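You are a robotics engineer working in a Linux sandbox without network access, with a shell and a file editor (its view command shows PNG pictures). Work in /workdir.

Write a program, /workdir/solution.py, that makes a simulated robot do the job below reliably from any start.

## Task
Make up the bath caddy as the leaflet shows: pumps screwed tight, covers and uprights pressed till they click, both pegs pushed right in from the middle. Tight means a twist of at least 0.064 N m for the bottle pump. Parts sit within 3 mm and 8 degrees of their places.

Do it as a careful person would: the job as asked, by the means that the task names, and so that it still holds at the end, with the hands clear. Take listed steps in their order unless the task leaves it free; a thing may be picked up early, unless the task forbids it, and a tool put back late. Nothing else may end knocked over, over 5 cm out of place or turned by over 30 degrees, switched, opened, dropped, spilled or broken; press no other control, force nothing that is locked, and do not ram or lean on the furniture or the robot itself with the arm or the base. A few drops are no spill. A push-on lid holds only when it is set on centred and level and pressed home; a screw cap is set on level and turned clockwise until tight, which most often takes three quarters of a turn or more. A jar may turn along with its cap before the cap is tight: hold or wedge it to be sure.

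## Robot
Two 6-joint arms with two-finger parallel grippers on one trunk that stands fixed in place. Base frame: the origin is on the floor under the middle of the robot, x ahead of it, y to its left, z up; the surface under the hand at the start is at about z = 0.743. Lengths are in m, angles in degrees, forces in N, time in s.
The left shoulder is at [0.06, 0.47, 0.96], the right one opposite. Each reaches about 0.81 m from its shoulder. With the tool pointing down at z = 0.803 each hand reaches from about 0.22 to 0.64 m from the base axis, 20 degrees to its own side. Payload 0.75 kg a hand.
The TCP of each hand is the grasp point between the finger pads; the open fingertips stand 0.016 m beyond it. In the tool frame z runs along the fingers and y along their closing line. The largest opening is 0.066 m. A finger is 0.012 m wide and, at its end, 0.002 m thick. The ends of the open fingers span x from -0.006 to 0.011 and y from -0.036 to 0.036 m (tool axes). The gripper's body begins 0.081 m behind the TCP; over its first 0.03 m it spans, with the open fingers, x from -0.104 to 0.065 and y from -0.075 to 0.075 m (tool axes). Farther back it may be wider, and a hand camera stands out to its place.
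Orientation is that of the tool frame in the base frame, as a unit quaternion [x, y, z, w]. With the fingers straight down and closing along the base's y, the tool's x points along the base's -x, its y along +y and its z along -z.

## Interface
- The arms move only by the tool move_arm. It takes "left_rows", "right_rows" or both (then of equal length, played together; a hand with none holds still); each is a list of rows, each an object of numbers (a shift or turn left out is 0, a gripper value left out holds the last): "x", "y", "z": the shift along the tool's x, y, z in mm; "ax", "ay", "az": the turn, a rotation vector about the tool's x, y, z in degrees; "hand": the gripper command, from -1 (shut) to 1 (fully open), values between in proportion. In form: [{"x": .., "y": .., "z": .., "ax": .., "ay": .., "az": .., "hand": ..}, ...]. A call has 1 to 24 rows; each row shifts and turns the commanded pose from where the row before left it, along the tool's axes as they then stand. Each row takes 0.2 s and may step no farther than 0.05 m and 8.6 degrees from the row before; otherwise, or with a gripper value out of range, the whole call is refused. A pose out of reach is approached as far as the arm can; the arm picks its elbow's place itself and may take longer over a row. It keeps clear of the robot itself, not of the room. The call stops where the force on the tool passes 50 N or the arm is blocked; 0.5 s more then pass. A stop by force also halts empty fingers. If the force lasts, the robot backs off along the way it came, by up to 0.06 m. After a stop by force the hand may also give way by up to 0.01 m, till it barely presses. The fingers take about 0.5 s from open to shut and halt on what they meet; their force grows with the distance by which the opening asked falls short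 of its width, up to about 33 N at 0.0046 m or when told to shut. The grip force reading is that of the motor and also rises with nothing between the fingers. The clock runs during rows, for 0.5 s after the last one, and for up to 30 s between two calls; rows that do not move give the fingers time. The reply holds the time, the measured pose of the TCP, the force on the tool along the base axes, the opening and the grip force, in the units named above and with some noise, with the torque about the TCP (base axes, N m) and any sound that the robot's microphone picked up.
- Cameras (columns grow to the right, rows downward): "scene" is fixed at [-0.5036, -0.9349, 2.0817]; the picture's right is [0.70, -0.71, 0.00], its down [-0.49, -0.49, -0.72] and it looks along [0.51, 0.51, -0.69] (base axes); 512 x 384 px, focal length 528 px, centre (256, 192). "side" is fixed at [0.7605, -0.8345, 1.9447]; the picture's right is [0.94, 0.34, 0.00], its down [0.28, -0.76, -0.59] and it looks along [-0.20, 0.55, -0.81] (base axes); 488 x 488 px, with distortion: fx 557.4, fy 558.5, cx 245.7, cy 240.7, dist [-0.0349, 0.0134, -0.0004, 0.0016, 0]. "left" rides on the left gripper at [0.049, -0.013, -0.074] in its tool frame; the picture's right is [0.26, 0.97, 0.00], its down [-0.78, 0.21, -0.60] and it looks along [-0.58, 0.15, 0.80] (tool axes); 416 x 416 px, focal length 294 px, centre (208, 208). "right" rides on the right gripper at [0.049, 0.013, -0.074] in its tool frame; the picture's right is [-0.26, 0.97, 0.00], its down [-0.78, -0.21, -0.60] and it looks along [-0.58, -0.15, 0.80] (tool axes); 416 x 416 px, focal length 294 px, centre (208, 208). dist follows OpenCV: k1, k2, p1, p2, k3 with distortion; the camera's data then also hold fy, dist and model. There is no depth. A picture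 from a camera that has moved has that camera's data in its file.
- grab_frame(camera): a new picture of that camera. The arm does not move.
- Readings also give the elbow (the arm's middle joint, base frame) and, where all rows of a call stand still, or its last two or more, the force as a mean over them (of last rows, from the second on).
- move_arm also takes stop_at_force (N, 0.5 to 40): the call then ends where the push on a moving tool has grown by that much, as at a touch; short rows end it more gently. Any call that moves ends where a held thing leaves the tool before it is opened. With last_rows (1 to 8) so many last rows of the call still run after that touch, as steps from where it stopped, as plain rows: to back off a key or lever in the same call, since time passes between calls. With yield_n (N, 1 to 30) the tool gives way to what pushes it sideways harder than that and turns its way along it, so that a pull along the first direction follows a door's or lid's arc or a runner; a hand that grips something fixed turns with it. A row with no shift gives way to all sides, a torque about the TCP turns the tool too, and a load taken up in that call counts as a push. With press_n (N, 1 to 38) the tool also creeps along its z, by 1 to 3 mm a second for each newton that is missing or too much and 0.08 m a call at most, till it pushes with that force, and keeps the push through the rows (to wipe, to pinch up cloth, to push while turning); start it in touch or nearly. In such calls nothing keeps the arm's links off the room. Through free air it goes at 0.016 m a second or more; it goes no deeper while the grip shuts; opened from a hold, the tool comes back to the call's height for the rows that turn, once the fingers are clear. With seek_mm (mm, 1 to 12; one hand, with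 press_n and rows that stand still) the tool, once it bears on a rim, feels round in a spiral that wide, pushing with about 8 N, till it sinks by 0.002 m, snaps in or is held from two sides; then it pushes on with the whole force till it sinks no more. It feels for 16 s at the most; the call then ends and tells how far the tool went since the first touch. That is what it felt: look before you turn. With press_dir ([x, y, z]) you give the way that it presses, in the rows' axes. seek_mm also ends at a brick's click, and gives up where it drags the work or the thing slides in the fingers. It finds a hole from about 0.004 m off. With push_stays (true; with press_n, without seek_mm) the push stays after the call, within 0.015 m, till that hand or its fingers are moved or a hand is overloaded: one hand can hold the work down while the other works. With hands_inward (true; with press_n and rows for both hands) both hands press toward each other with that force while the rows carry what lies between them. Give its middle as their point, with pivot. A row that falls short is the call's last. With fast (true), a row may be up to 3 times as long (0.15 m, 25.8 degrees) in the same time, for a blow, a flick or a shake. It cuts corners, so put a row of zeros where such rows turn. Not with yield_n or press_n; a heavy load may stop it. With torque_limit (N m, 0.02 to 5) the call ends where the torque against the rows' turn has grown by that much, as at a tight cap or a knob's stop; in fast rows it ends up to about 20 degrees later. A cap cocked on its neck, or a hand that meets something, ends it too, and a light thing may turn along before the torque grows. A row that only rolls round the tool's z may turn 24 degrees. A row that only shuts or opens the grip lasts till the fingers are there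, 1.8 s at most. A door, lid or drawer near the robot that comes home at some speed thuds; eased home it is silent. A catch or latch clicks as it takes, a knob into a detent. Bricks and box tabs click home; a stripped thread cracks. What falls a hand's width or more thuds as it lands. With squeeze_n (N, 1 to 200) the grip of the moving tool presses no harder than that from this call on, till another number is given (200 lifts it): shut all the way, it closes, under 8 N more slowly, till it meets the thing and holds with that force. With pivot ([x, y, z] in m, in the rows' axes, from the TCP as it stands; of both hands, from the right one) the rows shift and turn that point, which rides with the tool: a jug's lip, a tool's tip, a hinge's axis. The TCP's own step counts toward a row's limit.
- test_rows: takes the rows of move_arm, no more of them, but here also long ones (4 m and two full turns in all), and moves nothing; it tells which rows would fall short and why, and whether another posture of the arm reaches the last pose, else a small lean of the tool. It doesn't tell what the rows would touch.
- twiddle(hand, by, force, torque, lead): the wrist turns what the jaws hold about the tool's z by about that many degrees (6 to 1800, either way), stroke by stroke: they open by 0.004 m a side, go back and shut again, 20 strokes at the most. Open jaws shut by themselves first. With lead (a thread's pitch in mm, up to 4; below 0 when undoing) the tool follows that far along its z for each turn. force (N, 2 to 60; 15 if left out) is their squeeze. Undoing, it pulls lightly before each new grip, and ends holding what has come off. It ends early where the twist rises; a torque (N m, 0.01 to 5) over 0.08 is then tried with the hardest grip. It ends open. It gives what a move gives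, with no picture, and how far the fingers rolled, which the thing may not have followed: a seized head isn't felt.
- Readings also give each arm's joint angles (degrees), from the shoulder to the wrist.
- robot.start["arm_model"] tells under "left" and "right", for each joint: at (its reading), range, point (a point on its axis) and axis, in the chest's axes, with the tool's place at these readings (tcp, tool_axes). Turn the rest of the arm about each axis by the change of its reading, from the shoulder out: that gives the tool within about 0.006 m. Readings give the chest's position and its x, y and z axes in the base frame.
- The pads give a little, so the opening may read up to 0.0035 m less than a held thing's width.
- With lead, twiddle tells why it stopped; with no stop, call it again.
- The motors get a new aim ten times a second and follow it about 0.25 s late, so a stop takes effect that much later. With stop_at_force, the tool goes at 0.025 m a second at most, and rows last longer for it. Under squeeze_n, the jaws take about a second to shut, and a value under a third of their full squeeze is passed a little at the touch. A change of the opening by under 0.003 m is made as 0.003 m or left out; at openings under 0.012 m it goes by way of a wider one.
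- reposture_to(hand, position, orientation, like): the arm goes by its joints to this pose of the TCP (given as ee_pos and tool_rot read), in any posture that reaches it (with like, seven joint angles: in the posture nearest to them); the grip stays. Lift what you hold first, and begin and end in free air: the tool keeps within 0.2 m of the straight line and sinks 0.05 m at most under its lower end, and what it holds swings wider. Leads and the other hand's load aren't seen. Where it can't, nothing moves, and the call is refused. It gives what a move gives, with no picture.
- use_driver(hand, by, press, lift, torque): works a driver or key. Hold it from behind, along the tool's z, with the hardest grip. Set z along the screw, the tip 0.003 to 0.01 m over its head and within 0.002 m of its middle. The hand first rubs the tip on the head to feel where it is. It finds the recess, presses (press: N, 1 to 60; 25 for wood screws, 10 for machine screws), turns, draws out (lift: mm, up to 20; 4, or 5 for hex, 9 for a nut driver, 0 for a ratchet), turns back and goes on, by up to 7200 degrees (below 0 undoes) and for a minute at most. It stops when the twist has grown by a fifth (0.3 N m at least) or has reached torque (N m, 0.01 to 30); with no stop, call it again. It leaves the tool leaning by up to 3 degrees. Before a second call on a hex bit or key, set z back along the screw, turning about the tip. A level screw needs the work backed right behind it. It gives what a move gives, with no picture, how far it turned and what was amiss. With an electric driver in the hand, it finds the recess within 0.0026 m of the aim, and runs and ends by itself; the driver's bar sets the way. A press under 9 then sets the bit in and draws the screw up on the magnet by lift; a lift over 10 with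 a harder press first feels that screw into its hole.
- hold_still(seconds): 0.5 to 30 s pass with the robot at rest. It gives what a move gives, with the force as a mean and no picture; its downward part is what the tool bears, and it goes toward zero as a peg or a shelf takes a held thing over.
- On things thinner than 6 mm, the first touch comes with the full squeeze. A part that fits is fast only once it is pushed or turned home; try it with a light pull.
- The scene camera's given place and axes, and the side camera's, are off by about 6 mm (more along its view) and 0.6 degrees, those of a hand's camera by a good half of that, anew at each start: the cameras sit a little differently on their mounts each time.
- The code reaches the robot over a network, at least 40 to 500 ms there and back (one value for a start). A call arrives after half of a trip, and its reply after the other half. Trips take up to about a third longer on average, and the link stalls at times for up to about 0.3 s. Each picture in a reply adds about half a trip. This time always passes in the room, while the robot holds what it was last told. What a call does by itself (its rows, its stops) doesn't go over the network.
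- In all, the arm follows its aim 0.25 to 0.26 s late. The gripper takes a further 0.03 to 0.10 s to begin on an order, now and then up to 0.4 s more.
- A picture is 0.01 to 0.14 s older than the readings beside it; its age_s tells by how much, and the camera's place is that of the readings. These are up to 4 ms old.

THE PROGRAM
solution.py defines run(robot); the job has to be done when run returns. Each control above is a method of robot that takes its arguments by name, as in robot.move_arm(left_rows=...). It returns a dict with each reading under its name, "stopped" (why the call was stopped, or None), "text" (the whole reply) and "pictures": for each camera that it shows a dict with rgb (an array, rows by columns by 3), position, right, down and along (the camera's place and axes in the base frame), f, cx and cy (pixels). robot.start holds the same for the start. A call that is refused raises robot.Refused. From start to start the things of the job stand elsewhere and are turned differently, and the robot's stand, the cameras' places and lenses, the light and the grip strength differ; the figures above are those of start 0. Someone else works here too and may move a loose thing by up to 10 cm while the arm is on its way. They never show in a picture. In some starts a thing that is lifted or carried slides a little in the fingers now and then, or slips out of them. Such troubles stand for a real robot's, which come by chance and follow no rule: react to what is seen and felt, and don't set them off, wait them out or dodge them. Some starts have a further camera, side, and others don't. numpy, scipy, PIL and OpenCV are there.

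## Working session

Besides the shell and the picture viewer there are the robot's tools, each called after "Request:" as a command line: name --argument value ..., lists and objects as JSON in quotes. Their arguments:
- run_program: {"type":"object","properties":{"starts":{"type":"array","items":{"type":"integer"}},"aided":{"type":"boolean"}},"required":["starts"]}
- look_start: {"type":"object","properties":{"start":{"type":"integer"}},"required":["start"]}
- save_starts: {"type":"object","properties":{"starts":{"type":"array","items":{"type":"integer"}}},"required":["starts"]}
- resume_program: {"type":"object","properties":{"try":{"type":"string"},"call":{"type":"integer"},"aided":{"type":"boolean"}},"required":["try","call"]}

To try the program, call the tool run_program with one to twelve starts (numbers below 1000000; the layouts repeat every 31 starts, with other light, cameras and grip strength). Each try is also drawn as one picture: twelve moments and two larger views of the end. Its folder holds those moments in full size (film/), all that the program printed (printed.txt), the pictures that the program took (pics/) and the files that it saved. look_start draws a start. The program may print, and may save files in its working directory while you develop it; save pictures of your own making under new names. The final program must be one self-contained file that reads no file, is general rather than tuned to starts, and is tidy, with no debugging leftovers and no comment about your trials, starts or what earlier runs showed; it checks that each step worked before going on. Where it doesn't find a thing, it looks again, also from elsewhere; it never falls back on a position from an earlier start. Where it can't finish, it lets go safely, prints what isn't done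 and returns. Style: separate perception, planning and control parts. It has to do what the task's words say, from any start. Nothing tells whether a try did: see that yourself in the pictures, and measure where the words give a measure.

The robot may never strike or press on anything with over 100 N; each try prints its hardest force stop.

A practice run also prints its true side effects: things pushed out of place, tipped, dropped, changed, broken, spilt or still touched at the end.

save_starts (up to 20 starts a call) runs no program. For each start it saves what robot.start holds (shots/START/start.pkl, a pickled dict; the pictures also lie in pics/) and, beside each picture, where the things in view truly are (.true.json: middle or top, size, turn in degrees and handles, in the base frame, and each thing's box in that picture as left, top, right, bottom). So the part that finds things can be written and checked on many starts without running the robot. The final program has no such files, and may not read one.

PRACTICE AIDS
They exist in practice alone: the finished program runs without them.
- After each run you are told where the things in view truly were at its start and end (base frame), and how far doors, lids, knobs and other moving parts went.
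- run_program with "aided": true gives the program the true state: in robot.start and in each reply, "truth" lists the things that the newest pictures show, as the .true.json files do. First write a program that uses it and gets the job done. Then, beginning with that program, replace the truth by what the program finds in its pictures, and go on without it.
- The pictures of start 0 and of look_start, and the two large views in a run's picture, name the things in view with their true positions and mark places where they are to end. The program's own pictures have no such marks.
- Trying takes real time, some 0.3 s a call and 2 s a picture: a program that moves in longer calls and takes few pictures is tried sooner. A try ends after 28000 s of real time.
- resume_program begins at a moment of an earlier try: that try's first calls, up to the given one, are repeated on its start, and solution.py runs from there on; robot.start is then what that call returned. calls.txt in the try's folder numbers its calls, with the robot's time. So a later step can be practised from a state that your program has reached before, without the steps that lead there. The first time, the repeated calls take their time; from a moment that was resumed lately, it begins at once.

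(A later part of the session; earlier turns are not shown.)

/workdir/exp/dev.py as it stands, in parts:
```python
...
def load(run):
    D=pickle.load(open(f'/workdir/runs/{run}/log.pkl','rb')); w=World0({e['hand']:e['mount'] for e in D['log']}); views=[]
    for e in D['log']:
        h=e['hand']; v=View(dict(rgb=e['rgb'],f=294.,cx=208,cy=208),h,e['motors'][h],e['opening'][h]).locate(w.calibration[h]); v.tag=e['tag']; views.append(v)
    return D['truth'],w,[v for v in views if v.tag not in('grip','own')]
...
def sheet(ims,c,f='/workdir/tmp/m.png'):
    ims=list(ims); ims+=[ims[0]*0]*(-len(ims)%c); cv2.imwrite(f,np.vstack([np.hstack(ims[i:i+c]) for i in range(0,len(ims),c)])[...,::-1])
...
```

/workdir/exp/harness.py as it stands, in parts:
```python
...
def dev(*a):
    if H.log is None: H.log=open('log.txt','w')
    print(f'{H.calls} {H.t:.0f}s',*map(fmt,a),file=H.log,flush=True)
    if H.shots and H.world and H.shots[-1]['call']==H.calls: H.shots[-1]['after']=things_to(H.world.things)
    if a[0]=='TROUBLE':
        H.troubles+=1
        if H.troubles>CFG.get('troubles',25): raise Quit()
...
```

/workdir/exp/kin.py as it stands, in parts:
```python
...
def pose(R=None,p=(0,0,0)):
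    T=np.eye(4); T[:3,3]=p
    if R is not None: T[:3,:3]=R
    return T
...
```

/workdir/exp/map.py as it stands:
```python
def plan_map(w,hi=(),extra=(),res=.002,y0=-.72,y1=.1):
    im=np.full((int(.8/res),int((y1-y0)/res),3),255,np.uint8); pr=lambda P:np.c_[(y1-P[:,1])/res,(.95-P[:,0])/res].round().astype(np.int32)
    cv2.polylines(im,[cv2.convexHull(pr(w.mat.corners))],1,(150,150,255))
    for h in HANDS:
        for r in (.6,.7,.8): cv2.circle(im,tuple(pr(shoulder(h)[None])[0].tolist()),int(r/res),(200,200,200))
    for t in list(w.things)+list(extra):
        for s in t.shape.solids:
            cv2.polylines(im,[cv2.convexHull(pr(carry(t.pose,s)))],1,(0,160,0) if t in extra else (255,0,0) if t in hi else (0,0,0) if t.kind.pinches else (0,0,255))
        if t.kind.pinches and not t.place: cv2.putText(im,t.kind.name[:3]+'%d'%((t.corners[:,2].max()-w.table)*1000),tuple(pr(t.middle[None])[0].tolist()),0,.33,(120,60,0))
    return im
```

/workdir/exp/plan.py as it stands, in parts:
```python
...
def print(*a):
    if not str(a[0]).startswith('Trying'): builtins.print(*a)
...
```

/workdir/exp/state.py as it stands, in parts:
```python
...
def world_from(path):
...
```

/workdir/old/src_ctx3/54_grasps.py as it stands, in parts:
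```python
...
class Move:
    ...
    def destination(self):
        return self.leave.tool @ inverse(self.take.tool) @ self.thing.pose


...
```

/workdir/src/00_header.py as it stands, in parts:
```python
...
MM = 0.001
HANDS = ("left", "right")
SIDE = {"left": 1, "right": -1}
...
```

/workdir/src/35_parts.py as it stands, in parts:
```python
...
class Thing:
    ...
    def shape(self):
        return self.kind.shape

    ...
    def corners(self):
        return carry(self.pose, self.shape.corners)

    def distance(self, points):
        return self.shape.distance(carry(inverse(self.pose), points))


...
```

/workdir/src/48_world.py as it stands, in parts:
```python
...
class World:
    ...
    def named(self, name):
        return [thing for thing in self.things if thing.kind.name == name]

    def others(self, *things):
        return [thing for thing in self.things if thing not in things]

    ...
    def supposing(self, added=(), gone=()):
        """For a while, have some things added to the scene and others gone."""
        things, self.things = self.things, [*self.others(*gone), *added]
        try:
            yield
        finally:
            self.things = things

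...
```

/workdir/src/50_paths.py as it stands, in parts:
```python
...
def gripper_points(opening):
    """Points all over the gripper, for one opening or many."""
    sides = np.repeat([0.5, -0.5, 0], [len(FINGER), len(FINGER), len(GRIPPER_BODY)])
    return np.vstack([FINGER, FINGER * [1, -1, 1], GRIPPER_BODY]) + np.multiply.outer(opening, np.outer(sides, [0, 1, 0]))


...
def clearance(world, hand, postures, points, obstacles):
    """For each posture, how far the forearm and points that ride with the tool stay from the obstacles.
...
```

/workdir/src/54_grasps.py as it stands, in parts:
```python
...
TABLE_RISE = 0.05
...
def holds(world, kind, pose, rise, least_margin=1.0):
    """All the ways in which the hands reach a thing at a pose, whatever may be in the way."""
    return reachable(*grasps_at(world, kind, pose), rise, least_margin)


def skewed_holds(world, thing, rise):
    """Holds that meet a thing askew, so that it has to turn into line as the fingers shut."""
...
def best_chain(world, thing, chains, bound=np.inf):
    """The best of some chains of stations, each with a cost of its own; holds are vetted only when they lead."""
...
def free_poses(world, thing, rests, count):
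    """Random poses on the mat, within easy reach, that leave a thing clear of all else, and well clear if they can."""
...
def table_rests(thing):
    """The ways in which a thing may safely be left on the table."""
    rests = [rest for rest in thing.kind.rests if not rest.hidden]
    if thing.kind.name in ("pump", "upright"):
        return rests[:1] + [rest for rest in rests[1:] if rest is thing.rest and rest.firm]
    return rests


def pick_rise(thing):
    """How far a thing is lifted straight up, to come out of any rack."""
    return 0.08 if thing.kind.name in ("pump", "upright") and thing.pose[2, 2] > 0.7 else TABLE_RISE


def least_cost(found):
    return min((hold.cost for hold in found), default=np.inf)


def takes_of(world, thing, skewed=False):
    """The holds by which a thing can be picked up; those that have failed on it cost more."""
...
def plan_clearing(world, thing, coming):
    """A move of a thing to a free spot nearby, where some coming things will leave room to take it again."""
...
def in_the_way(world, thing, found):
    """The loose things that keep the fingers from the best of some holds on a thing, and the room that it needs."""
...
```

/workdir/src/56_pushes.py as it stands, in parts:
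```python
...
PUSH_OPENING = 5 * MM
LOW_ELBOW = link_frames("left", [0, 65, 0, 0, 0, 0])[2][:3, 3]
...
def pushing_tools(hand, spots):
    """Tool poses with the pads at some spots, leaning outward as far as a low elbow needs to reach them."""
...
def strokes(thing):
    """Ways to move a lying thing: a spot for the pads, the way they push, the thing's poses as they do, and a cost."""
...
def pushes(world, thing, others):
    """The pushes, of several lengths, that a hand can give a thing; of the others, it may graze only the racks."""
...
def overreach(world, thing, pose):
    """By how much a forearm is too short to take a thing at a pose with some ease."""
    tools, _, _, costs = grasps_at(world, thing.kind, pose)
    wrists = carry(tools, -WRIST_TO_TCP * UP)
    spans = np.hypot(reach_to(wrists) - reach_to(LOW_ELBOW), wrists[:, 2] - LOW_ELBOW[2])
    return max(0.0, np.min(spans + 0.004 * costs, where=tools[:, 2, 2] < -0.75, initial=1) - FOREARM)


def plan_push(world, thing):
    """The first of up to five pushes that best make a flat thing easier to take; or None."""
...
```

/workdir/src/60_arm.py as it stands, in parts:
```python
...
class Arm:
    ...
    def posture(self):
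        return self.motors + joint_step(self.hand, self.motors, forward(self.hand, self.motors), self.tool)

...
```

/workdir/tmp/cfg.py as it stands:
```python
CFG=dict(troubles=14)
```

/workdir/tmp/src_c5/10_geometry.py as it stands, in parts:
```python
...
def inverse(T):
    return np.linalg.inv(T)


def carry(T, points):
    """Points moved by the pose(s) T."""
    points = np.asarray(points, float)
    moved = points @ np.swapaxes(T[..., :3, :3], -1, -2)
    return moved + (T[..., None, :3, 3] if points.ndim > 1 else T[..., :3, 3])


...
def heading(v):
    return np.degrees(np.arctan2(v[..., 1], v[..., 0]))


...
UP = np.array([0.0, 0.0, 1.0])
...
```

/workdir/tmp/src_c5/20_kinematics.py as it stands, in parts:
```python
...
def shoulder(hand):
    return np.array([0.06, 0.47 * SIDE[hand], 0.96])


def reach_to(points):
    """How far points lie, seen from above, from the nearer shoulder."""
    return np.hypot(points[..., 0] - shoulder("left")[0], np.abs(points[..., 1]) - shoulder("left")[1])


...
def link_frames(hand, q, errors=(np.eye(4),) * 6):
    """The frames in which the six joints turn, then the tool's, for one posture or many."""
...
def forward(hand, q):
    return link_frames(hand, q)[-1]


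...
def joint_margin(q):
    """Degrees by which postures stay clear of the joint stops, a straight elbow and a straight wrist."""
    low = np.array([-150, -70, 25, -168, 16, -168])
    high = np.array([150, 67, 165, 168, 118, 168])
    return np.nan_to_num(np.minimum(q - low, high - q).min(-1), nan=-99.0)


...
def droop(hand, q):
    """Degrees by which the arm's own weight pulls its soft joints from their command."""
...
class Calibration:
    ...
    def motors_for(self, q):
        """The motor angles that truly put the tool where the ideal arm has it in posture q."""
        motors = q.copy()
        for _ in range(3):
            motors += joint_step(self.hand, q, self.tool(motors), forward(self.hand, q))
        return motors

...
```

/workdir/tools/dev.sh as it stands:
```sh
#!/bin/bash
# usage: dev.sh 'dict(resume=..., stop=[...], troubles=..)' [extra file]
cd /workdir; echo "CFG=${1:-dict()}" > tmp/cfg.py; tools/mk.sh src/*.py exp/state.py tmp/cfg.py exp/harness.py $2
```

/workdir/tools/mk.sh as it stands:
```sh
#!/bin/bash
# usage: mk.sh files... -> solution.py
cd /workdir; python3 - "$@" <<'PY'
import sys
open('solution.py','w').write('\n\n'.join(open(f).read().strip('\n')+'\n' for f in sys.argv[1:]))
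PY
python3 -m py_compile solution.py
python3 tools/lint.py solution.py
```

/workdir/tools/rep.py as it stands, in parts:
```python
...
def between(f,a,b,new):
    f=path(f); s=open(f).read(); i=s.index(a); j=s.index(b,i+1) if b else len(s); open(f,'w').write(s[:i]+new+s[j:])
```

```bash
cd /workdir && export OMP_NUM_THREADS=1; tools/ed <<'E'
between('54_','def plan_clearing','def will_be_hemmed_in','''def plan_clearing(world, thing, coming, skewed):
    """A move of a thing to a free spot nearby, where some coming things will leave room to take it again."""
    takes = takes_of(world, thing, skewed)
    rests = [thing.rest] if thing.rest in table_rests(thing) else table_rests(thing)
    with world.supposing(coming):
        stops = free_poses(world, thing, rests, 150) if takes else []
        return best_chain(world, thing, [(4 * np.linalg.norm(pose[:3, 3] - thing.middle),
                                          (takes, holds(world, thing.kind, pose, TABLE_RISE))) for pose in stops])


''')
rep('90_','''        move = next(filter(None, (plan_clearing(self.world, thing, coming) for thing in things)), None)
''','''        moves = (plan_clearing(self.world, thing, coming, skewed) for skewed in (False, True) for thing in things)
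        move = next(filter(None, moves), None)
''')
E
cat > tmp/a.py <<'E'
exec(open('/workdir/exp/dev.py').read()); exec(open('/workdir/exp/map.py').read())
w=world_from(f'runs/042_start68/cp198.pkl'); s=w.named('black soap')[0]
th,room=in_the_way(w,s,skewed_holds(w,s,pick_rise(s)))
m=plan_clearing(w,th[0],room,True); print(m and (m.cost,m.take.cost,m.take.posture.round(),m.destination[:3,3]))
w=world_from(f'runs/042_start79/cp993.pkl'); u=[t for t in w.loose if t.kind.name=='upright'][0]
print(w.table,w.scale)
for p in pushes(w,u,w.others(u)): print(p.hand,p.stroke,round(p.cost,1),(carry(p.outcome,u.shape.middle)*1e3).round(),round(heading(p.outcome[:3,2])),round(overreach(w,u,p.outcome)*1e3))
p=plan_push(w,u); print(p and [(q.stroke,round(q.cost,1),(carry(q.outcome,u.shape.middle)*1e3).round(),round(heading(q.outcome[:3,2]))) for q in plan_push.chain[0]],p and plan_push.chain[1:])
E
python tmp/a.py 2>&1 | sed 's/np.int64//g; s/np.float64//g' | tail -42 | cut -c1-250
```

```text
((8.672312549212908), (6.2891608211904835), array([  28.,   53.,   77., -148.,   28.,  -27.]), array([ 0.55, -0.44,  0.75]))
0.7320907071033786 1.0414872161869997
right 12 3.1 [ 683. -116.  740.] 93 86
None None
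```

```bash
cd /workdir && export OMP_NUM_THREADS=1; cat > exp/strokewhy.py <<'E'
exec(open('/workdir/exp/dev.py').read())
w=world=world_from(f'runs/{sys.argv[1]}.pkl'); thing=max([t for t in w.loose if t.kind.name=='upright'],key=lambda t:reach_to(t.middle)); others=w.others(thing)
points=gripper_points(PUSH_OPENING)
for (i,(spot, way, poses, cost)), hand in itertools.product(enumerate(strokes(thing)), HANDS):
    r=np.linalg.norm((spot - shoulder(hand))[:2])
    if r>.75: continue
    run_up = spot - np.outer(np.arange(60, -20, -2) * MM, way)
    apart = thing.distance(carry(pushing_tools(hand, run_up), points)).min(1) > 0
    touch = run_up[np.argmin(apart)]
    spots = np.vstack([touch - 9 * MM * way, carry(poses @ inverse(thing.pose), touch)])
    tools = pushing_tools(hand, spots)
    postures, above = posture(hand, tools), posture(hand, pushing_tools(hand, spots + 0.04 * UP)[0])
    who=min(others,key=lambda o:o.distance(carry(forward(hand,above),points)).min()).kind.name if joint_margin(above)>-99 else ''
    print(i,hand[0],round(r,3),'mar',joint_margin(postures)[:6].round(),'ab',joint_margin(above).round(),(clearance(w,hand,above,points,others)*1e3).round(),who,'cl',(clearance(w,hand,postures[:6],points,others)*1e3).round())
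print(w.named('leaflet')[0].corners.round(3))
E
python exp/strokewhy.py 042_start79/cp993 2>&1 | tail -42 | cut -c1-150; grep -n "def find_leaflet" -A32 src/44_detect.py
```

```text
1 r 0.714 mar [-0. -0.  2.  2.  1.  1.] ab 1.0 20.0 token rack cl [-12. -12.  -5.   1.   4.   6.]
2 r 0.714 mar [-0. -0.  2.  1.  1.  1.] ab 1.0 20.0 token rack cl [-12. -12.  -0.   2.  -4.  -7.]
3 r 0.714 mar [-0. -0.  2.  1.  1.  1.] ab 1.0 20.0 token rack cl [-12. -12.  -2.   1.  -1.  -2.]
4 r 0.714 mar [-0. -0.  2.  2.  2.  2.] ab 1.0 20.0 token rack cl [-12. -12.  -9.  -7.  -5.  -3.]
5 r 0.714 mar [-0. -0. -2. -1. -2. -4.] ab 1.0 20.0 token rack cl [-12. -12. -12. -11. -13. -13.]
6 r 0.714 mar [ -0.  -0.  -1.  -3.  -6. -11.] ab 1.0 20.0 token rack cl [-12. -12. -11. -10. -11. -12.]
7 r 0.714 mar [-0. -0. -1. -2. -5. -8.] ab 1.0 20.0 token rack cl [-12. -12. -11. -11. -10. -11.]
8 r 0.7 mar [1. 1. 1. 2. 2. 2.] ab 1.0 20.0 token rack cl [ 2.  1.  0. -1. -2. -3.]
9 r 0.705 mar [2. 2. 2. 1. 1. 1.] ab 1.0 20.0 token rack cl [-1. -1.  1.  2.  3.  3.]
10 r 0.722 mar [-5. -2. -2.  2.  1.  1.] ab -2.0 15.0 token rack cl [-12. -13. -13.  -4.   7.   1.]
11 r 0.719 mar [-3. -1.  2.  1.  1.  1.] ab 2.0 20.0 leaflet cl [-12. -13. -10.   4.  10.   3.]
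12 r 0.7 mar [1. 1. 1. 1. 1. 1.] ab 1.0 20.0 token rack cl [ 2.  1. 10.  2. -2. -9.]
13 r 0.705 mar [2. 2. 1. 1. 1. 1.] ab 1.0 20.0 token rack cl [-1. -1.  6.  3. -2. -8.]
14 r 0.687 mar [ 1.  1.  1.  2. -2. -1.] ab 0.0 20.0 token rack cl [ -1.   1.   6.  -1. -12. -13.]
15 r 0.684 mar [ 1.  1.  1.  2. -2. -3.] ab 1.0 20.0 token rack cl [  2.   6.   8.  -4. -13. -12.]
16 r 0.7 mar [ 1.  1. -2. -2. -5. -9.] ab 1.0 20.0 token rack cl [  2.   1. -12. -13. -12. -11.]
17 r 0.705 mar [  2.   2.  -2.  -1.  -5. -10.] ab 1.0 20.0 token rack cl [ -1.  -1. -12. -13. -13. -12.]
18 r 0.739 mar [-7. -6. -5. -4. -3. -2.] ab -1.0 20.0 token rack cl [ 8.  8.  8.  8.  1. -4.]
19 r 0.727 mar [-1. -1. -2. -3. -4. -5.] ab 1.0 20.0 token rack cl [-7. -7. -5. -0.  7. 10.]
20 r 0.745 mar [-99. -99. -99. -99. -99. -14.] ab -99.0 nan  cl [nan nan nan nan nan  6.]
22 r 0.739 mar [-7. -6. -1.  2.  1.  1.] ab -1.0 20.0 token rack cl [ 8.  8. 10. 16. 15.  8.]
23 r 0.727 mar [-1. -1. -2.  2.  1.  1.] ab 1.0 20.0 token rack cl [-7. -7.  4. 13. 14. 13.]
24 r 0.711 mar [ 1.  2. -2. -1. -5. -9.] ab 1.0 20.0 token rack cl [15. 14.  7. -4. -8. -7.]
25 r 0.718 mar [  2.  -2.  -3.  -7. -13. -99.] ab 1.0 20.0 token rack cl [15. 10.  9.  8.  7. nan]
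26 r 0.739 mar [ -7.  -6. -10. -14. -99. -99.] ab -1.0 20.0 token rack cl [ 8.  8.  7.  6. nan nan]
27 r 0.727 mar [ -1.  -1.  -4.  -9. -15. -99.] ab 1.0 20.0 token rack cl [11. 11. 10.  9.  8. nan]
[[ 0.75 -0.2   0.73]
 [ 0.75 -0.2   0.73]
 [ 0.76  0.27  0.73]
 [ 0.76  0.27  0.73]
 [ 0.95 -0.2   0.73]
 [ 0.95 -0.2   0.73]
 [ 0.96  0.27  0.73]
 [ 0.96  0.27  0.73]
 [ 0.92 -0.2   1.06]
 [ 0.92 -0.2   1.06]
 [ 0.93  0.27  1.06]
 [ 0.93  0.27  1.06]
 [ 0.95 -0.2   1.06]
 [ 0.95 -0.2   1.06]
 [ 0.96  0.27  1.06]
 [ 0.96  0.27  1.06]]
58:def find_leaflet(grid):
59-    """The leaflet on its stand: its white foot meets the mat along a line, and no mat shows behind that."""
60-    mat = grid.share(["mat"], 9 * MM)
61-    paper = 2 * grid.share(["white"], 9 * MM) - grid.share(TINTS, 9 * MM)
62-    paper[:, :int((0.55 - grid.corner[0]) / CELL)] = 0
63-    cells = (np.stack(np.meshgrid(np.arange(101), np.arange(221), 0), -1)[:, :, 0] - [50, 110, 0]) * CELL
64-    best, leaflet = 0.35, []
65-    for yaw, width in itertools.product(range(-18, 19), np.arange(0.37, 0.475, 0.01)):
66-        back, along, _ = np.moveaxis(carry(turn("z", -yaw), cells), -1, 0)
67-        behind = (back > 0) & (back < 0.11) & (np.abs(along) < width / 2)
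68-        foot = np.where(behind, 1, -1) * (np.abs(back) < 0.02) * (np.abs(along) < 0.26)
69-        scores = sum(cv2.matchTemplate(layer, np.float32(pattern / np.abs(pattern).sum()), cv2.TM_CCORR)
70-                     for layer, pattern in ((paper, foot), (-mat, behind)))
71-        _, score, _, corner = cv2.minMaxLoc(scores)
72-        if score > best:
73-            best, pose = score, shift(*(np.add(corner, (50, 110)) * CELL + grid.corner), grid.table) @ turn("z", yaw)
74-            board = np.vstack([block((-3, 200), width / MM + 15, (0, 1)), block((165, 200), width / MM + 15, (329, 330))])
75-            leaflet = [(board, pose)]
76-    find_leaflet.best = best #DEV
77-    return [solid("leaflet", board, pose=pose) for board, pose in leaflet]
78-
79-
80-def resting_pose(kind, rest, scale):
81-    """The pose of a thing that rests with its middle over the origin."""
82-    corners = carry(rest.attitude, kind.shape.corners)
83-    return shift(*-corners.mean(0)[:2], rest.lift * MM * scale - corners[:, 2].min()) @ rest.attitude
84-
85-
86-@functools.cache
87-def stencil(kind, rest, scale):
88-    """Points inside and just around a resting thing on a few levels, with weights that sum to zero."""
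89-    to_thing = inverse(resting_pose(kind, rest, scale))
90-    rng = np.random.default_rng(0)
```

```bash
cd /workdir && export OMP_NUM_THREADS=1; sed -n 143,186p src/20_kinematics.py; cat > tmp/a.py <<'E'
exec(open('/workdir/exp/dev.py').read())
D=[]
for f in sorted(glob.glob('runs/0[34]*/world.pkl')):
    try: w=world_from(f)
    except Exception: continue
    for h in HANDS:
        q=np.array([20*-SIDE[h],66,48,0,25,0.]); D.append(w.calibration[h].motors_for(q)-q)
    if '042' in f: print(f,D[-1].round(1),round(w.table,3))
D=np.array(D); print(len(D),D.mean(0).round(2),D.std(0).round(2),D.min(0).round(1),D.max(0).round(1),droop('right',q))
print(pickle.load(open('shots/0/start.pkl','rb'))['arm_model']['right'].keys() if 0 else [j['range'] for j in pickle.load(open('shots/0/start.pkl','rb'))['arm_model']['right']['joints']])
M=[]
for f in glob.glob('runs/0[34]*/ctl.pkl'):
    for e in pickle.load(open(f,'rb')):
        if e['m'][1]>67.5: M.append((e['m'][1],e['aims'][-1][1],e['m'][2]-e['aims'][-1][2],e['m'][4]-e['aims'][-1][4]))
print(np.array(sorted(M))[-12:].round(1).tolist())
E
python tmp/a.py 2>&1 | tail -12 | cut -c1-450; grep -l "out of reach" runs/0[34]*/log.txt
```

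```text
class Calibration:
    """How an arm and its camera truly lie, given the motors' readings.

    The errors are a small screw before each joint and one at the camera, then each joint's flex under weight.
    """

    def __init__(self, hand, given_mount):
        self.hand, self.given_mount = hand, given_mount
        spread = np.tile([0.5 * MM] * 3 + [0.07] * 3, (7, 1))
        spread[0] = [2 * MM] * 3 + [0.2] * 3
        spread[6] = [3 * MM, 3 * MM, 6 * MM, 0.3, 0.3, 0.3]
        for i, (axis, offset) in enumerate(zip(JOINT_AXES, (1.2, 0.7, 0.7, 3, 3, 3))):
            spread[i, 3 + "xyz".index(axis)] = offset
        spread[:, 3:] = np.radians(spread[:, 3:])
        self.spread = np.r_[spread.ravel(), np.full(6, 0.4)]
        self.errors = np.zeros(len(self.spread))
        self.correct(0.0)

    def correct(self, step):
        self.errors += step
        screws = [screw(x) for x in self.errors[:42].reshape(7, 6)]
        self.links, self.mount = screws[:6], self.given_mount @ screws[6]

    def frames(self, motors):
        return link_frames(self.hand, motors + self.errors[42:] * droop(self.hand, motors), self.links)

    def tool(self, motors):
        return self.frames(motors)[-1]

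    def motors_for(self, q):
        """The motor angles that truly put the tool where the ideal arm has it in posture q."""
        motors = q.copy()
        for _ in range(3):
            motors += joint_step(self.hand, q, self.tool(motors), forward(self.hand, q))
        return motors

    def sensitivity(self, motors, points, pulls):
        """Change of measured edge positions with each error; pulls are their gradients in space."""
        frames = self.frames(motors)
        frames[-1] = frames[-1] @ self.mount
        columns = [np.c_[pulls @ F[:3, :3], np.cross(points - F[:3, 3], pulls) @ F[:3, :3]] for F in frames]
        joints = np.stack([columns[i][:, 3 + "xyz".index(axis)] for i, axis in enumerate(JOINT_AXES)], 1)
        return -np.hstack(columns + [joints * np.radians(droop(self.hand, motors))])
runs/042_start39/world.pkl [-0.9 -0.1 -0.2  0.9  0.2 -1.5] 0.73
runs/042_start40/world.pkl [ 0.3 -0.1  0.3 -1.6 -0.3  3. ] 0.749
runs/042_start68/world.pkl [ 0.1  0.3 -0.8 -0.6  0.6  1.4] 0.747
runs/042_start79/world.pkl [-0.2 -0.3  0.7  1.2 -1.2 -3.1] 0.732
runs/042_start81/world.pkl [-1.   0.5 -1.2  1.3  0.4  1. ] 0.744
82 [-0.22 -0.19  0.14  0.29 -0.5   0.06] [0.94 0.32 0.57 2.72 1.48 2.01] [-2.8 -1.1 -1.2 -6.1 -3.7 -4.2] [2.2 0.5 1.7 6.5 2.8 5.1] [ 0.    1.39  0.48 -0.    0.25 -0.  ]
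Traceback (most recent call last):
  File "/workdir/tmp/a.py", line 10, in <module>
    print(pickle.load(open('shots/0/start.pkl','rb'))['arm_model']['right'].keys() if 0 else [j['range'] for j in pickle.load(open('shots/0/start.pkl','rb'))['arm_model']['right']['joints']])
                                                                                                                  ~~~~~~~~~~~~~~~~~~~~~~~~~~~~~~~~~~~~~~~~~~~~~~~~~~~~~~~~~~~~~~~~~^^^^^^^^^^
KeyError: 'joints'
```

```bash
cd /workdir && export OMP_NUM_THREADS=1; cat > tmp/a.py <<'E'
import pickle,glob,numpy as np
m=pickle.load(open('shots/0/start.pkl','rb'))['arm_model']['right']; print(str({k:(v['range'] if isinstance(v,dict) else v if k=='range' else '') for k,v in m.items()})[:400])
M=[]
for f in glob.glob('runs/0[234]*/ctl.pkl'):
    for e in pickle.load(open(f,'rb')):
        if e['m'][1]>67.5: M.append((e['m'][1],e['aims'][-1][1]))
print(np.array(sorted(M))[-14:].round(1).tolist())
E
python tmp/a.py 2>&1 | tail -12 | cut -c1-450; grep -l "out of reach" runs/0[234]*/log.txt
```

```text
{'at': '', 'range': [[-175.0, 175.0], [-104.0, 70.0], [0.0, 0.0], [2.0, 178.0], [-175.0, 175.0], [-105.0, 126.0], [-175.0, 175.0]], 'point': '', 'axis': '', 'slides': '', 'tcp': '', 'tool_axes': ''}
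[[68.5, 67.0], [68.6, 68.3], [68.7, 67.0], [68.7, 68.0], [68.8, 68.0], [68.8, 67.2], [68.8, 67.3], [68.9, 67.4], [69.1, 67.7], [69.2, 68.5], [69.3, 68.6], [69.4, 67.9], [69.4, 67.8], [69.8, 69.0]]
runs/025_start0/log.txt
```

```bash
cd /workdir && export OMP_NUM_THREADS=1; tools/ed <<'E'
rep('56_','''LOW_ELBOW = link_frames("left", [0, 65, 0, 0, 0, 0])[2][:3, 3]''','''LOW_ELBOW, LOWEST_ELBOW = (link_frames("left", [0, angle, 0, 0, 0, 0])[2][:3, 3] for angle in (65, 68.3))''',
'''    ahead, below = np.linalg.norm(outward[:, :2], axis=1) - reach_to(LOW_ELBOW), LOW_ELBOW[2] - spots[:, 2]''','''    ahead, below = np.linalg.norm(outward[:, :2], axis=1) - reach_to(LOWEST_ELBOW), LOWEST_ELBOW[2] - spots[:, 2]''',
'(-3, 1), (1.5, 0)','(-3, -1.4), (1.5, 0)')
rep('54_','costs[fit] + 1 + slant / 5, rise, -1.0)','costs[fit] + 1 + slant / 5, rise, -2.0)','holds(world, thing.kind, thing.pose, rise, -1.0)','holds(world, thing.kind, thing.pose, rise, -2.0)')
E
cat > tmp/a.py <<'E'
exec(open('/workdir/exp/dev.py').read()); exec(open('/workdir/exp/map.py').read())
ims=[]
for cp in sys.argv[1:]:
  w=world_from(f'runs/{cp}.pkl')
  if 'world' in cp: w.things=[t for t in w.things if t not in w.loose or t.kind.name in('upright','peg','handle')]
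  for u in [t for t in w.loose if t.kind.name=='upright' and least_cost(takes_of(w,t))>7]:
    t0=time.time(); p=plan_push(w,u); print(cp,(u.middle*1e3).round(),p and [(q.stroke,round(q.cost,1)) for q in plan_push.chain[0]],p and plan_push.chain[1:],round(time.time()-t0))
    ims.append(plan_map(w,[u],[Thing(u.kind,q.outcome) for q in plan_push.chain[0]] if p else []))
sheet(ims,3)
E
python tmp/a.py 042_start79/cp993 032_start17/world 032_start19/world 037_start49/world 2>&1 | sed 's/np.int64//g; s/np.float64//g' | tail -42 | cut -c1-250
```

```text
042_start79/cp993 [ 695. -143.  740.] [(9, (5.5)), (14, (2.7)), (22, (4.4)), (23, (5.2))] ((19.71146179641225), 103) 28
032_start17/world [ 694. -143.  740.] None None 0
032_start19/world [ 736. -356.  761.] None None 0
```

View /workdir/tmp/m.png

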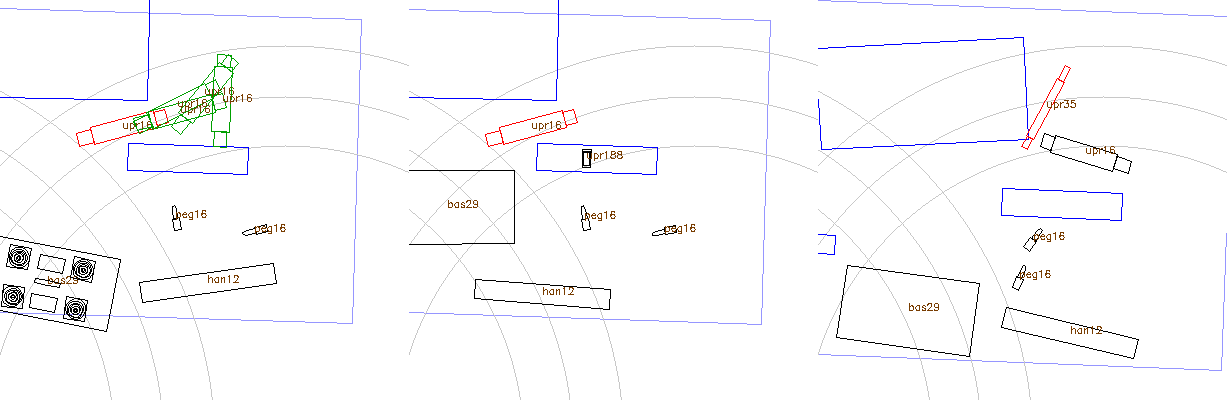

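```bash
cd /workdir && tools/dev.sh 'dict(troubles=14)'; for s in 39 40 81; do tools/brief 042_start$s 12; done; tools/lg 042_start79 886 958 | cut -c1-140 | head -40
```

```text
198 371s ===== back orange soap cpu 68 real 315
198 371s MOVE orange soap right 160 final cost 7.88 8.65 at [744.9 -292.8 758.2] tilt 35.5 q [16 66 41 -5 38 -140]
209 390s TROUBLE the orange soap is askew in the fingers
912 1878s ===== left upright cpu 135 real 1841
981 2027s MOVE upright right 173 via cost 2.40 12.4 at [594 -74.3 737.4] tilt 15.0 q [42 66 41 -11 62 42]
983 2033s TROUBLE things have moved at the upright
732 1588s ===== front left cover cpu 127 real 1560
732 1588s MOVE cover left 10 final cost 0.42 2.19 at [418.3 262.2 769.3] tilt 15.0 q [-37 35 97 15 57 -131]
766 1653s TROUBLE the front left cover does not sit right
840 1861s ===== left upright cpu 131 real 1778
858 1898s MOVE upright right 168 final cost 2.80 4.81 at [643.2 -438.5 751.9] tilt 45.0 q [-17 59 62 50 67 -113]
861 1903s TROUBLE things have moved at the upright
886 caddy 0.76 146 [0.3 0.1 -0 -0.1 -0.3 0.1]
886 host [-0.2 0.1 -0]
886 inspect 0.90 [2.1 0.3] [-1.9 0.5 -0.5]
886 ===== front right cover cpu 139 real 1820
886 MOVE cover left 2 final cost 0.14 0.33 at [383 436.8 758.3] tilt 15.0 q [-5 27 113 -2 55 -4]
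888 sight cover 0.84 [0.7 0]
891 down [-0.5 0.5 -1 0.1 0.2 -0.2] op 63.2 63.8
892 shut [-0.6 -0.1 -1.5 -0 0.2 0.1] op 38.4 39.8
893 lift [-0.7 -0.1 20.1 -0 0.2 -0]
896 load 0.82 [-0.2 0 -0.5 0.1 -0 0] op 38.4
898 load 0.82 [0.1 -0 -0.1 -0 -0.1 -0] op 38.4
898 caddy 0.72 108 [-0.3 -1.5 -0 -0.2 0.2 -0.1]
898 host [0.1 -1.1 0]
901 over [-0 0.8 0.1 0.2 0.1 -0]
902 gate 44.8 [0.6 0.3 35.2 0.1 -0 0.1]
907 over [0.4 0.7 -1.1 0.1 -0.1 0]
908 gate 22.9 [1.1 0.2 15.1 -0 -0.3 0.3]
909 bottom [2.1 -2.2 4.4 -0.9 -0.2 0.2]
914 caddy 0.66 120 [0.2 1.2 0 0.3 -0.1 0.1]
914 host [0.3 -0.1 0]
914 inspect 0.91 [2.8 3.9] [-1.3 3.3 5.7]
920 caddy 0.74 524 [-0 -0.4 -0.1 -0.1 -0 -0]
920 host [-1.1 0.5 -0]
920 inspect more 0.88 [3.7 1.6] [1.7 2.5 6]
920 TROUBLE the front right cover does not sit right
920 MOVE cover right 1 final cost 0.08 0.18 at [336.2 -54.2 841.5] tilt 1.45 q [55 34 78 1 67 111]
924 sight cover 0.88 [0.4 0.1]
927 down [1 0.4 0.3 0 -0.1 -0.1] op 64.1 63.8
928 shut [0 -0.6 -2.6 -0.2 0.1 0] op 38.4 39.8
929 lift [-0.3 -0.2 17.9 -0.3 0.3 0.1]
932 load 0.69 [6.7 0.5 3.6 -0.7 -3.2 0] op 38.4
934 load 0.87 [0.9 -0.3 -0.7 0.2 -1 -0] op 38.4
934 caddy 0.85 138 [-0.8 0.5 0.3 -0 0.4 -0]
934 host [-0.3 0.2 0]
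937 over [-0.1 0.6 -0.4 0.1 0.1 -0]
938 gate 44.8 [0.5 0 35.6 -0.1 -0.1 0.1]
940 over [-0.2 -0.2 -0.9 0.1 -0 -0.1]
941 gate 22.9 [0.6 1 13.5 0.2 -0.1 -0.2]
942 bottom [1.9 3 4.3 0.7 -0.4 -0.1]
946 caddy 0.85 137 [0.2 0 -0.6 0 -0 0.1]
```

Request:
run_program --starts '[99,110,64,60,80,34]'

```text
start 99: the program ran to its end; ended at 2704 s after 1257 calls; force stops 0; side effects: none; picture: runs/043_start99/film.png
truly, at the start (base frame, m): caddy base middle [0.579, -0.076, 0.762], turned -88.0 degrees; blue refill bottle middle [0.458, -0.069, 0.79], turned 87.0 degrees; pink refill bottle middle [0.446, 0.4, 0.79], turned -167.0 degrees; green refill bottle middle [0.759, 0.206, 0.79], turned -59.0 degrees; yellow refill bottle middle [0.631, 0.286, 0.79], turned 113.0 degrees; orange wrapped soap middle [0.41, -0.198, 0.777], turned -28.0 degrees; black wrapped soap middle [0.724, -0.12, 0.777], turned 171.0 degrees; wooden bath token middle [0.69, -0.412, 0.785], turned -87.0 degrees; caddy handle middle [0.48, -0.395, 0.755], turned -108.0 degrees; locking peg middle [0.58, -0.496, 0.757], turned -107.0 degrees; locking peg middle [0.607, -0.31, 0.757], turned -15.0 degrees; bottle pump middle [0.633, 0.406, 0.761], turned -5.0 degrees; clear pump cover middle [0.461, 0.088, 0.767], turned -62.0 degrees; bottle pump middle [0.518, 0.283, 0.761], turned 172.0 degrees; clear pump cover middle [0.43, 0.181, 0.767], turned 10.0 degrees; bottle pump middle [0.543, 0.211, 0.801], turned -24.0 degrees
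truly, at the end (base frame, m): caddy base middle [0.401, -0.003, 0.762], turned -94.0 degrees; blue refill bottle middle [0.44, 0.053, 0.796], turned 176.0 degrees; pink refill bottle middle [0.434, -0.062, 0.796], turned -94.0 degrees; green refill bottle middle [0.37, 0.058, 0.796], turned 176.0 degrees; yellow refill bottle middle [0.362, -0.058, 0.796], turned -4.0 degrees; orange wrapped soap middle [0.437, -0.005, 0.783], turned 86.0 degrees; black wrapped soap middle [0.366, 0.0, 0.783], turned -94.0 degrees; wooden bath token middle [0.401, -0.002, 0.787], turned -94.0 degrees; caddy handle middle [0.48, -0.395, 0.755], turned -108.0 degrees; locking peg middle [0.58, -0.496, 0.757], turned -107.0 degrees; locking peg middle [0.607, -0.31, 0.757], turned -15.0 degrees; bottle pump middle [0.44, 0.053, 0.815], turned -61.0 degrees; clear pump cover middle [0.362, -0.058, 0.842], turned 145.0 degrees; bottle pump middle [0.37, 0.058, 0.815], turned 107.0 degrees; clear pump cover middle [0.44, 0.053, 0.842], turned 78.0 degrees; bottle pump middle [0.434, -0.062, 0.815], turned -106.0 degrees
done 16 of 20; troubles 15 cpu 272

start 110: the program ran to its end; ended at 2763 s after 1269 calls; force stops 0; side effects: none; picture: runs/043_start110/film.png
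truly, at the start (base frame, m): caddy base middle [0.538, 0.026, 0.747], turned -90.0 degrees; blue refill bottle middle [0.649, 0.372, 0.778], turned 66.0 degrees; pink refill bottle middle [0.685, 0.267, 0.778], turned -153.0 degrees; green refill bottle middle [0.445, 0.507, 0.778], turned -134.0 degrees; yellow refill bottle middle [0.385, 0.344, 0.778], turned -156.0 degrees; orange wrapped soap middle [0.67, 0.105, 0.764], turned -133.0 degrees; black wrapped soap middle [0.467, -0.156, 0.764], turned -97.0 degrees; wooden bath token middle [0.632, -0.341, 0.772], turned -92.0 degrees; caddy handle middle [0.364, -0.164, 0.739], turned -94.0 degrees; locking peg middle [0.49, -0.407, 0.741], turned 103.0 degrees; locking peg middle [0.516, -0.249, 0.741], turned 11.0 degrees; bottle pump middle [0.545, 0.489, 0.746], turned -95.0 degrees; clear pump cover middle [0.397, 0.205, 0.752], turned -43.0 degrees; bottle pump middle [0.587, 0.344, 0.746], turned -5.0 degrees; clear pump cover middle [0.473, 0.275, 0.759], turned -75.0 degrees; bottle pump middle [0.607, 0.267, 0.747], turned 157.0 degrees
truly, at the end (base frame, m): caddy base middle [0.397, 0.017, 0.747], turned -90.0 degrees; blue refill bottle middle [0.437, 0.081, 0.784], turned -1.0 degrees; pink refill bottle middle [0.436, -0.048, 0.784], turned 180.0 degrees; green refill bottle middle [0.357, 0.083, 0.784], turned -90.0 degrees; yellow refill bottle middle [0.357, -0.047, 0.784], turned -90.0 degrees; orange wrapped soap middle [0.437, 0.017, 0.77], turned -90.0 degrees; black wrapped soap middle [0.356, 0.018, 0.77], turned 90.0 degrees; wooden bath token middle [0.397, 0.018, 0.775], turned -90.0 degrees; caddy handle middle [0.402, -0.286, 0.739], turned -90.0 degrees; locking peg middle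 [0.49, -0.407, 0.741], turned 103.0 degrees; locking peg middle [0.516, -0.249, 0.741], turned 11.0 degrees; bottle pump middle [0.436, -0.048, 0.806], turned 153.0 degrees; clear pump cover middle [0.357, 0.083, 0.836], turned 75.0 degrees; bottle pump middle [0.357, -0.047, 0.806], turned 152.0 degrees; clear pump cover middle [0.437, 0.081, 0.836], turned 31.0 degrees; bottle pump middle [0.357, 0.083, 0.806], turned 140.0 degrees
done 16 of 20; troubles 15 cpu 348

start 64: the program ran to its end; ended at 2298 s after 1043 calls; force stops 0; side effects: none; picture: runs/043_start64/film.png
truly, at the start (base frame, m): caddy base middle [0.463, -0.024, 0.755], turned -89.0 degrees; blue refill bottle middle [0.438, 0.351, 0.787], turned -12.0 degrees; pink refill bottle middle [0.61, 0.007, 0.787], turned 49.0 degrees; green refill bottle middle [0.658, 0.463, 0.787], turned 75.0 degrees; yellow refill bottle middle [0.676, 0.24, 0.787], turned 98.0 degrees; orange wrapped soap middle [0.483, -0.269, 0.772], turned -130.0 degrees; black wrapped soap middle [0.306, -0.013, 0.772], turned 29.0 degrees; wooden bath token middle [0.573, -0.387, 0.78], turned -91.0 degrees; caddy handle middle [0.295, -0.201, 0.747], turned 90.0 degrees; locking peg middle [0.393, -0.38, 0.749], turned -135.0 degrees; locking peg middle [0.511, -0.484, 0.749], turned -46.0 degrees; bottle pump middle [0.542, 0.301, 0.754], turned 176.0 degrees; clear pump cover middle [0.348, 0.08, 0.761], turned -92.0 degrees; bottle pump middle [0.461, 0.296, 0.796], turned 160.0 degrees; clear pump cover middle [0.374, 0.23, 0.761], turned -117.0 degrees; bottle pump middle [0.488, 0.229, 0.798], turned -91.0 degrees
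truly, at the end (base frame, m): caddy base middle [0.391, -0.139, 0.755], turned -108.0 degrees; blue refill bottle middle [0.449, -0.09, 0.793], turned 71.0 degrees; pink refill bottle middle [0.409, -0.214, 0.793], turned 72.0 degrees; green refill bottle middle [0.374, -0.066, 0.793], turned -18.0 degrees; yellow refill bottle middle [0.333, -0.189, 0.793], turned 72.0 degrees; orange wrapped soap middle [0.43, -0.152, 0.778], turned -108.0 degrees; black wrapped soap middle [0.353, -0.127, 0.778], turned 72.0 degrees; wooden bath token middle [0.391, -0.139, 0.783], turned -108.0 degrees; caddy handle middle [0.392, -0.14, 0.907], turned 72.0 degrees; locking peg middle [0.356, -0.242, 0.923], turned -108.0 degrees; locking peg middle [0.426, -0.037, 0.923], turned 74.0 degrees; bottle pump middle [0.333, -0.189, 0.814], turned -147.0 degrees; clear pump cover middle [0.449, -0.09, 0.845], turned 95.0 degrees; bottle pump middle [0.449, -0.09, 0.814], turned 51.0 degrees; clear pump cover middle [0.409, -0.214, 0.845], turned 102.0 degrees; bottle pump middle [0.409, -0.214, 0.814], turned 84.0 degrees
done 20 of 20; troubles 1 cpu 173

start 60: the program ran to its end; ended at 2377 s after 1115 calls; force stops 0; side effects: none; picture: runs/043_start60/film.png
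truly, at the start (base frame, m): caddy base middle [0.518, -0.067, 0.748], turned -84.0 degrees; blue refill bottle middle [0.422, 0.421, 0.777], turned 115.0 degrees; pink refill bottle middle [0.592, 0.254, 0.777], turned -18.0 degrees; green refill bottle middle [0.646, 0.064, 0.777], turned -88.0 degrees; yellow refill bottle middle [0.572, 0.141, 0.777], turned -48.0 degrees; orange wrapped soap middle [0.689, -0.087, 0.764], turned 111.0 degrees; black wrapped soap middle [0.388, -0.03, 0.764], turned 163.0 degrees; wooden bath token middle [0.654, -0.408, 0.772], turned -84.0 degrees; caddy handle middle [0.406, -0.363, 0.741], turned -96.0 degrees; locking peg middle [0.613, -0.559, 0.743], turned -30.0 degrees; locking peg middle [0.556, -0.498, 0.743], turned -54.0 degrees; bottle pump middle [0.479, 0.316, 0.788], turned -84.0 degrees; clear pump cover middle [0.361, 0.049, 0.753], turned -10.0 degrees; bottle pump middle [0.376, 0.249, 0.748], turned -120.0 degrees; clear pump cover middle [0.365, 0.17, 0.753], turned -122.0 degrees; bottle pump middle [0.455, 0.19, 0.748], turned 176.0 degrees
truly, at the end (base frame, m): caddy base middle [0.404, -0.201, 0.748], turned -84.0 degrees; blue refill bottle middle [0.434, -0.138, 0.783], turned -174.0 degrees; pink refill bottle middle [0.448, -0.257, 0.783], turned -84.0 degrees; green refill bottle middle [0.361, -0.145, 0.783], turned -84.0 degrees; yellow refill bottle middle [0.374, -0.264, 0.783], turned -84.0 degrees; orange wrapped soap middle [0.441, -0.197, 0.77], turned 96.0 degrees; black wrapped soap middle [0.368, -0.205, 0.77], turned 96.0 degrees; wooden bath token middle [0.404, -0.201, 0.775], turned 96.0 degrees; caddy handle middle [0.404, -0.201, 0.889], turned -84.0 degrees; locking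 peg middle [0.393, -0.102, 0.903], turned 96.0 degrees; locking peg middle [0.416, -0.3, 0.903], turned -84.0 degrees; bottle pump middle [0.448, -0.257, 0.803], turned -159.0 degrees; clear pump cover middle [0.434, -0.138, 0.831], turned 120.0 degrees; bottle pump middle [0.434, -0.138, 0.803], turned 152.0 degrees; clear pump cover middle [0.448, -0.257, 0.831], turned -30.0 degrees; bottle pump middle [0.361, -0.145, 0.803], turned 169.0 degrees
done 20 of 20; troubles 1 cpu 173

start 80: the program ran to its end; ended at 751 s after 367 calls; force stops 0; side effects: none; picture: runs/043_start80/film.png
truly, at the start (base frame, m): caddy base middle [0.435, 0.109, 0.754], turned -3.0 degrees; blue refill bottle middle [0.613, 0.432, 0.786], turned -75.0 degrees; pink refill bottle middle [0.619, 0.232, 0.786], turned -15.0 degrees; green refill bottle middle [0.691, 0.496, 0.786], turned 31.0 degrees; yellow refill bottle middle [0.643, 0.133, 0.786], turned 88.0 degrees; orange wrapped soap middle [0.321, -0.009, 0.771], turned 176.0 degrees; black wrapped soap middle [0.327, -0.188, 0.771], turned -137.0 degrees; wooden bath token middle [0.616, -0.269, 0.78], turned -89.0 degrees; caddy handle middle [0.447, -0.13, 0.746], turned -78.0 degrees; locking peg middle [0.534, -0.344, 0.748], turned -158.0 degrees; locking peg middle [0.544, -0.156, 0.748], turned 58.0 degrees; bottle pump middle [0.432, 0.535, 0.753], turned -163.0 degrees; clear pump cover middle [0.348, 0.328, 0.76], turned 2.0 degrees; bottle pump middle [0.448, 0.411, 0.753], turned 19.0 degrees; clear pump cover middle [0.414, 0.348, 0.767], turned -89.0 degrees; bottle pump middle [0.482, 0.336, 0.797], turned 9.0 degrees
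truly, at the end (base frame, m): caddy base middle [0.407, 0.156, 0.754], turned -78.0 degrees; blue refill bottle middle [0.613, 0.432, 0.786], turned -75.0 degrees; pink refill bottle middle [0.619, 0.232, 0.786], turned -15.0 degrees; green refill bottle middle [0.691, 0.496, 0.786], turned 31.0 degrees; yellow refill bottle middle [0.643, 0.133, 0.786], turned 88.0 degrees; orange wrapped soap middle [0.321, -0.009, 0.771], turned 176.0 degrees; black wrapped soap middle [0.327, -0.188, 0.771], turned -137.0 degrees; wooden bath token middle [0.616, -0.269, 0.78], turned -89.0 degrees; caddy handle middle [0.447, -0.13, 0.746], turned -78.0 degrees; locking peg middle [0.534, -0.344, 0.748], turned -158.0 degrees; locking peg middle [0.544, -0.156, 0.748], turned 58.0 degrees; bottle pump middle [0.424, 0.532, 0.753], turned -162.0 degrees; clear pump cover middle [0.348, 0.328, 0.76], turned 2.0 degrees; bottle pump middle [0.448, 0.411, 0.753], turned 19.0 degrees; clear pump cover middle [0.414, 0.348, 0.767], turned -89.0 degrees; bottle pump middle [0.482, 0.336, 0.797], turned 9.0 degrees
done 0 of 20; troubles 15 cpu 190

start 34: the program ran to its end; ended at 1231 s after 533 calls; force stops 0; side effects: caddy pump4 is still touched; picture: runs/043_start34/film.png
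truly, at the start (base frame, m): caddy base middle [0.47, -0.002, 0.745], turned -92.0 degrees; blue refill bottle middle [0.624, 0.004, 0.776], turned -99.0 degrees; pink refill bottle middle [0.398, 0.195, 0.776], turned 121.0 degrees; green refill bottle middle [0.627, 0.256, 0.776], turned -16.0 degrees; yellow refill bottle middle [0.733, 0.279, 0.776], turned -25.0 degrees; orange wrapped soap middle [0.349, -0.041, 0.762], turned -75.0 degrees; black wrapped soap middle [0.58, -0.147, 0.762], turned 166.0 degrees; wooden bath token middle [0.584, -0.374, 0.77], turned -96.0 degrees; caddy handle middle [0.315, -0.249, 0.737], turned -92.0 degrees; locking peg middle [0.421, -0.311, 0.74], turned -63.0 degrees; locking peg middle [0.429, -0.395, 0.74], turned 100.0 degrees; bottle pump middle [0.536, 0.474, 0.745], turned 127.0 degrees; clear pump cover middle [0.335, 0.116, 0.751], turned -176.0 degrees; bottle pump middle [0.493, 0.323, 0.751], turned 87.0 degrees; clear pump cover middle [0.449, 0.256, 0.757], turned -96.0 degrees; bottle pump middle [0.503, 0.238, 0.746], turned 175.0 degrees
truly, at the end (base frame, m): caddy base middle [0.443, -0.138, 0.745], turned -97.0 degrees; blue refill bottle middle [0.489, -0.08, 0.782], turned -99.0 degrees; pink refill bottle middle [0.475, -0.205, 0.782], turned 83.0 degrees; green refill bottle middle [0.412, -0.072, 0.782], turned -97.0 degrees; yellow refill bottle middle [0.399, -0.195, 0.782], turned 174.0 degrees; orange wrapped soap middle [0.482, -0.142, 0.768], turned 84.0 degrees; black wrapped soap middle [0.405, -0.134, 0.768], turned 83.0 degrees; wooden bath token middle [0.443, -0.138, 0.773], turned -97.0 degrees; caddy handle middle [0.315, -0.249, 0.737], turned -92.0 degrees; locking peg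 middle [0.421, -0.311, 0.74], turned -63.0 degrees; locking peg middle [0.429, -0.395, 0.74], turned 100.0 degrees; bottle pump middle [0.489, -0.08, 0.802], turned 74.0 degrees; clear pump cover middle [0.335, 0.116, 0.751], turned -176.0 degrees; bottle pump middle [0.493, 0.323, 0.751], turned 87.0 degrees; clear pump cover middle [0.449, 0.256, 0.757], turned -96.0 degrees; bottle pump middle [0.503, 0.238, 0.746], turned 175.0 degrees
^^^^^^^^^^^^^^^^^
  File "solution.py", line 2743, in persist
    if action(*arguments):
       ~~~~~~^^^^^^^^^^^^
  File "solution.py", line 2890, in complete
    if not fasten(self.world.occupant(place)):
           ~~~~~~^^^^^^^^^^^^^^^^^^^^^^^^^^^^
  File "solution.py", line 2686, in screw_tight
    snug = gripped and self.twist(arm, *((33, 1.5, TIGHT_TORQUE) if firmly else (sweep, 4, RUNNING_TORQUE)))
                       ~~~~~~~~~~^^^^^^^^^^^^^^^^^^^^^^^^^^^^^^^^^^^^^^^^^^^^^^^^^^^^^^^^^^^^^^^^^^^^^^^^^^^
  File "solution.py", line 2668, in twist
    return resisted
           ^^^^^^^^
UnboundLocalError: cannot access local variable 'resisted' where it is not associated with a value

done 8 of 20; troubles 1 cpu 115
```

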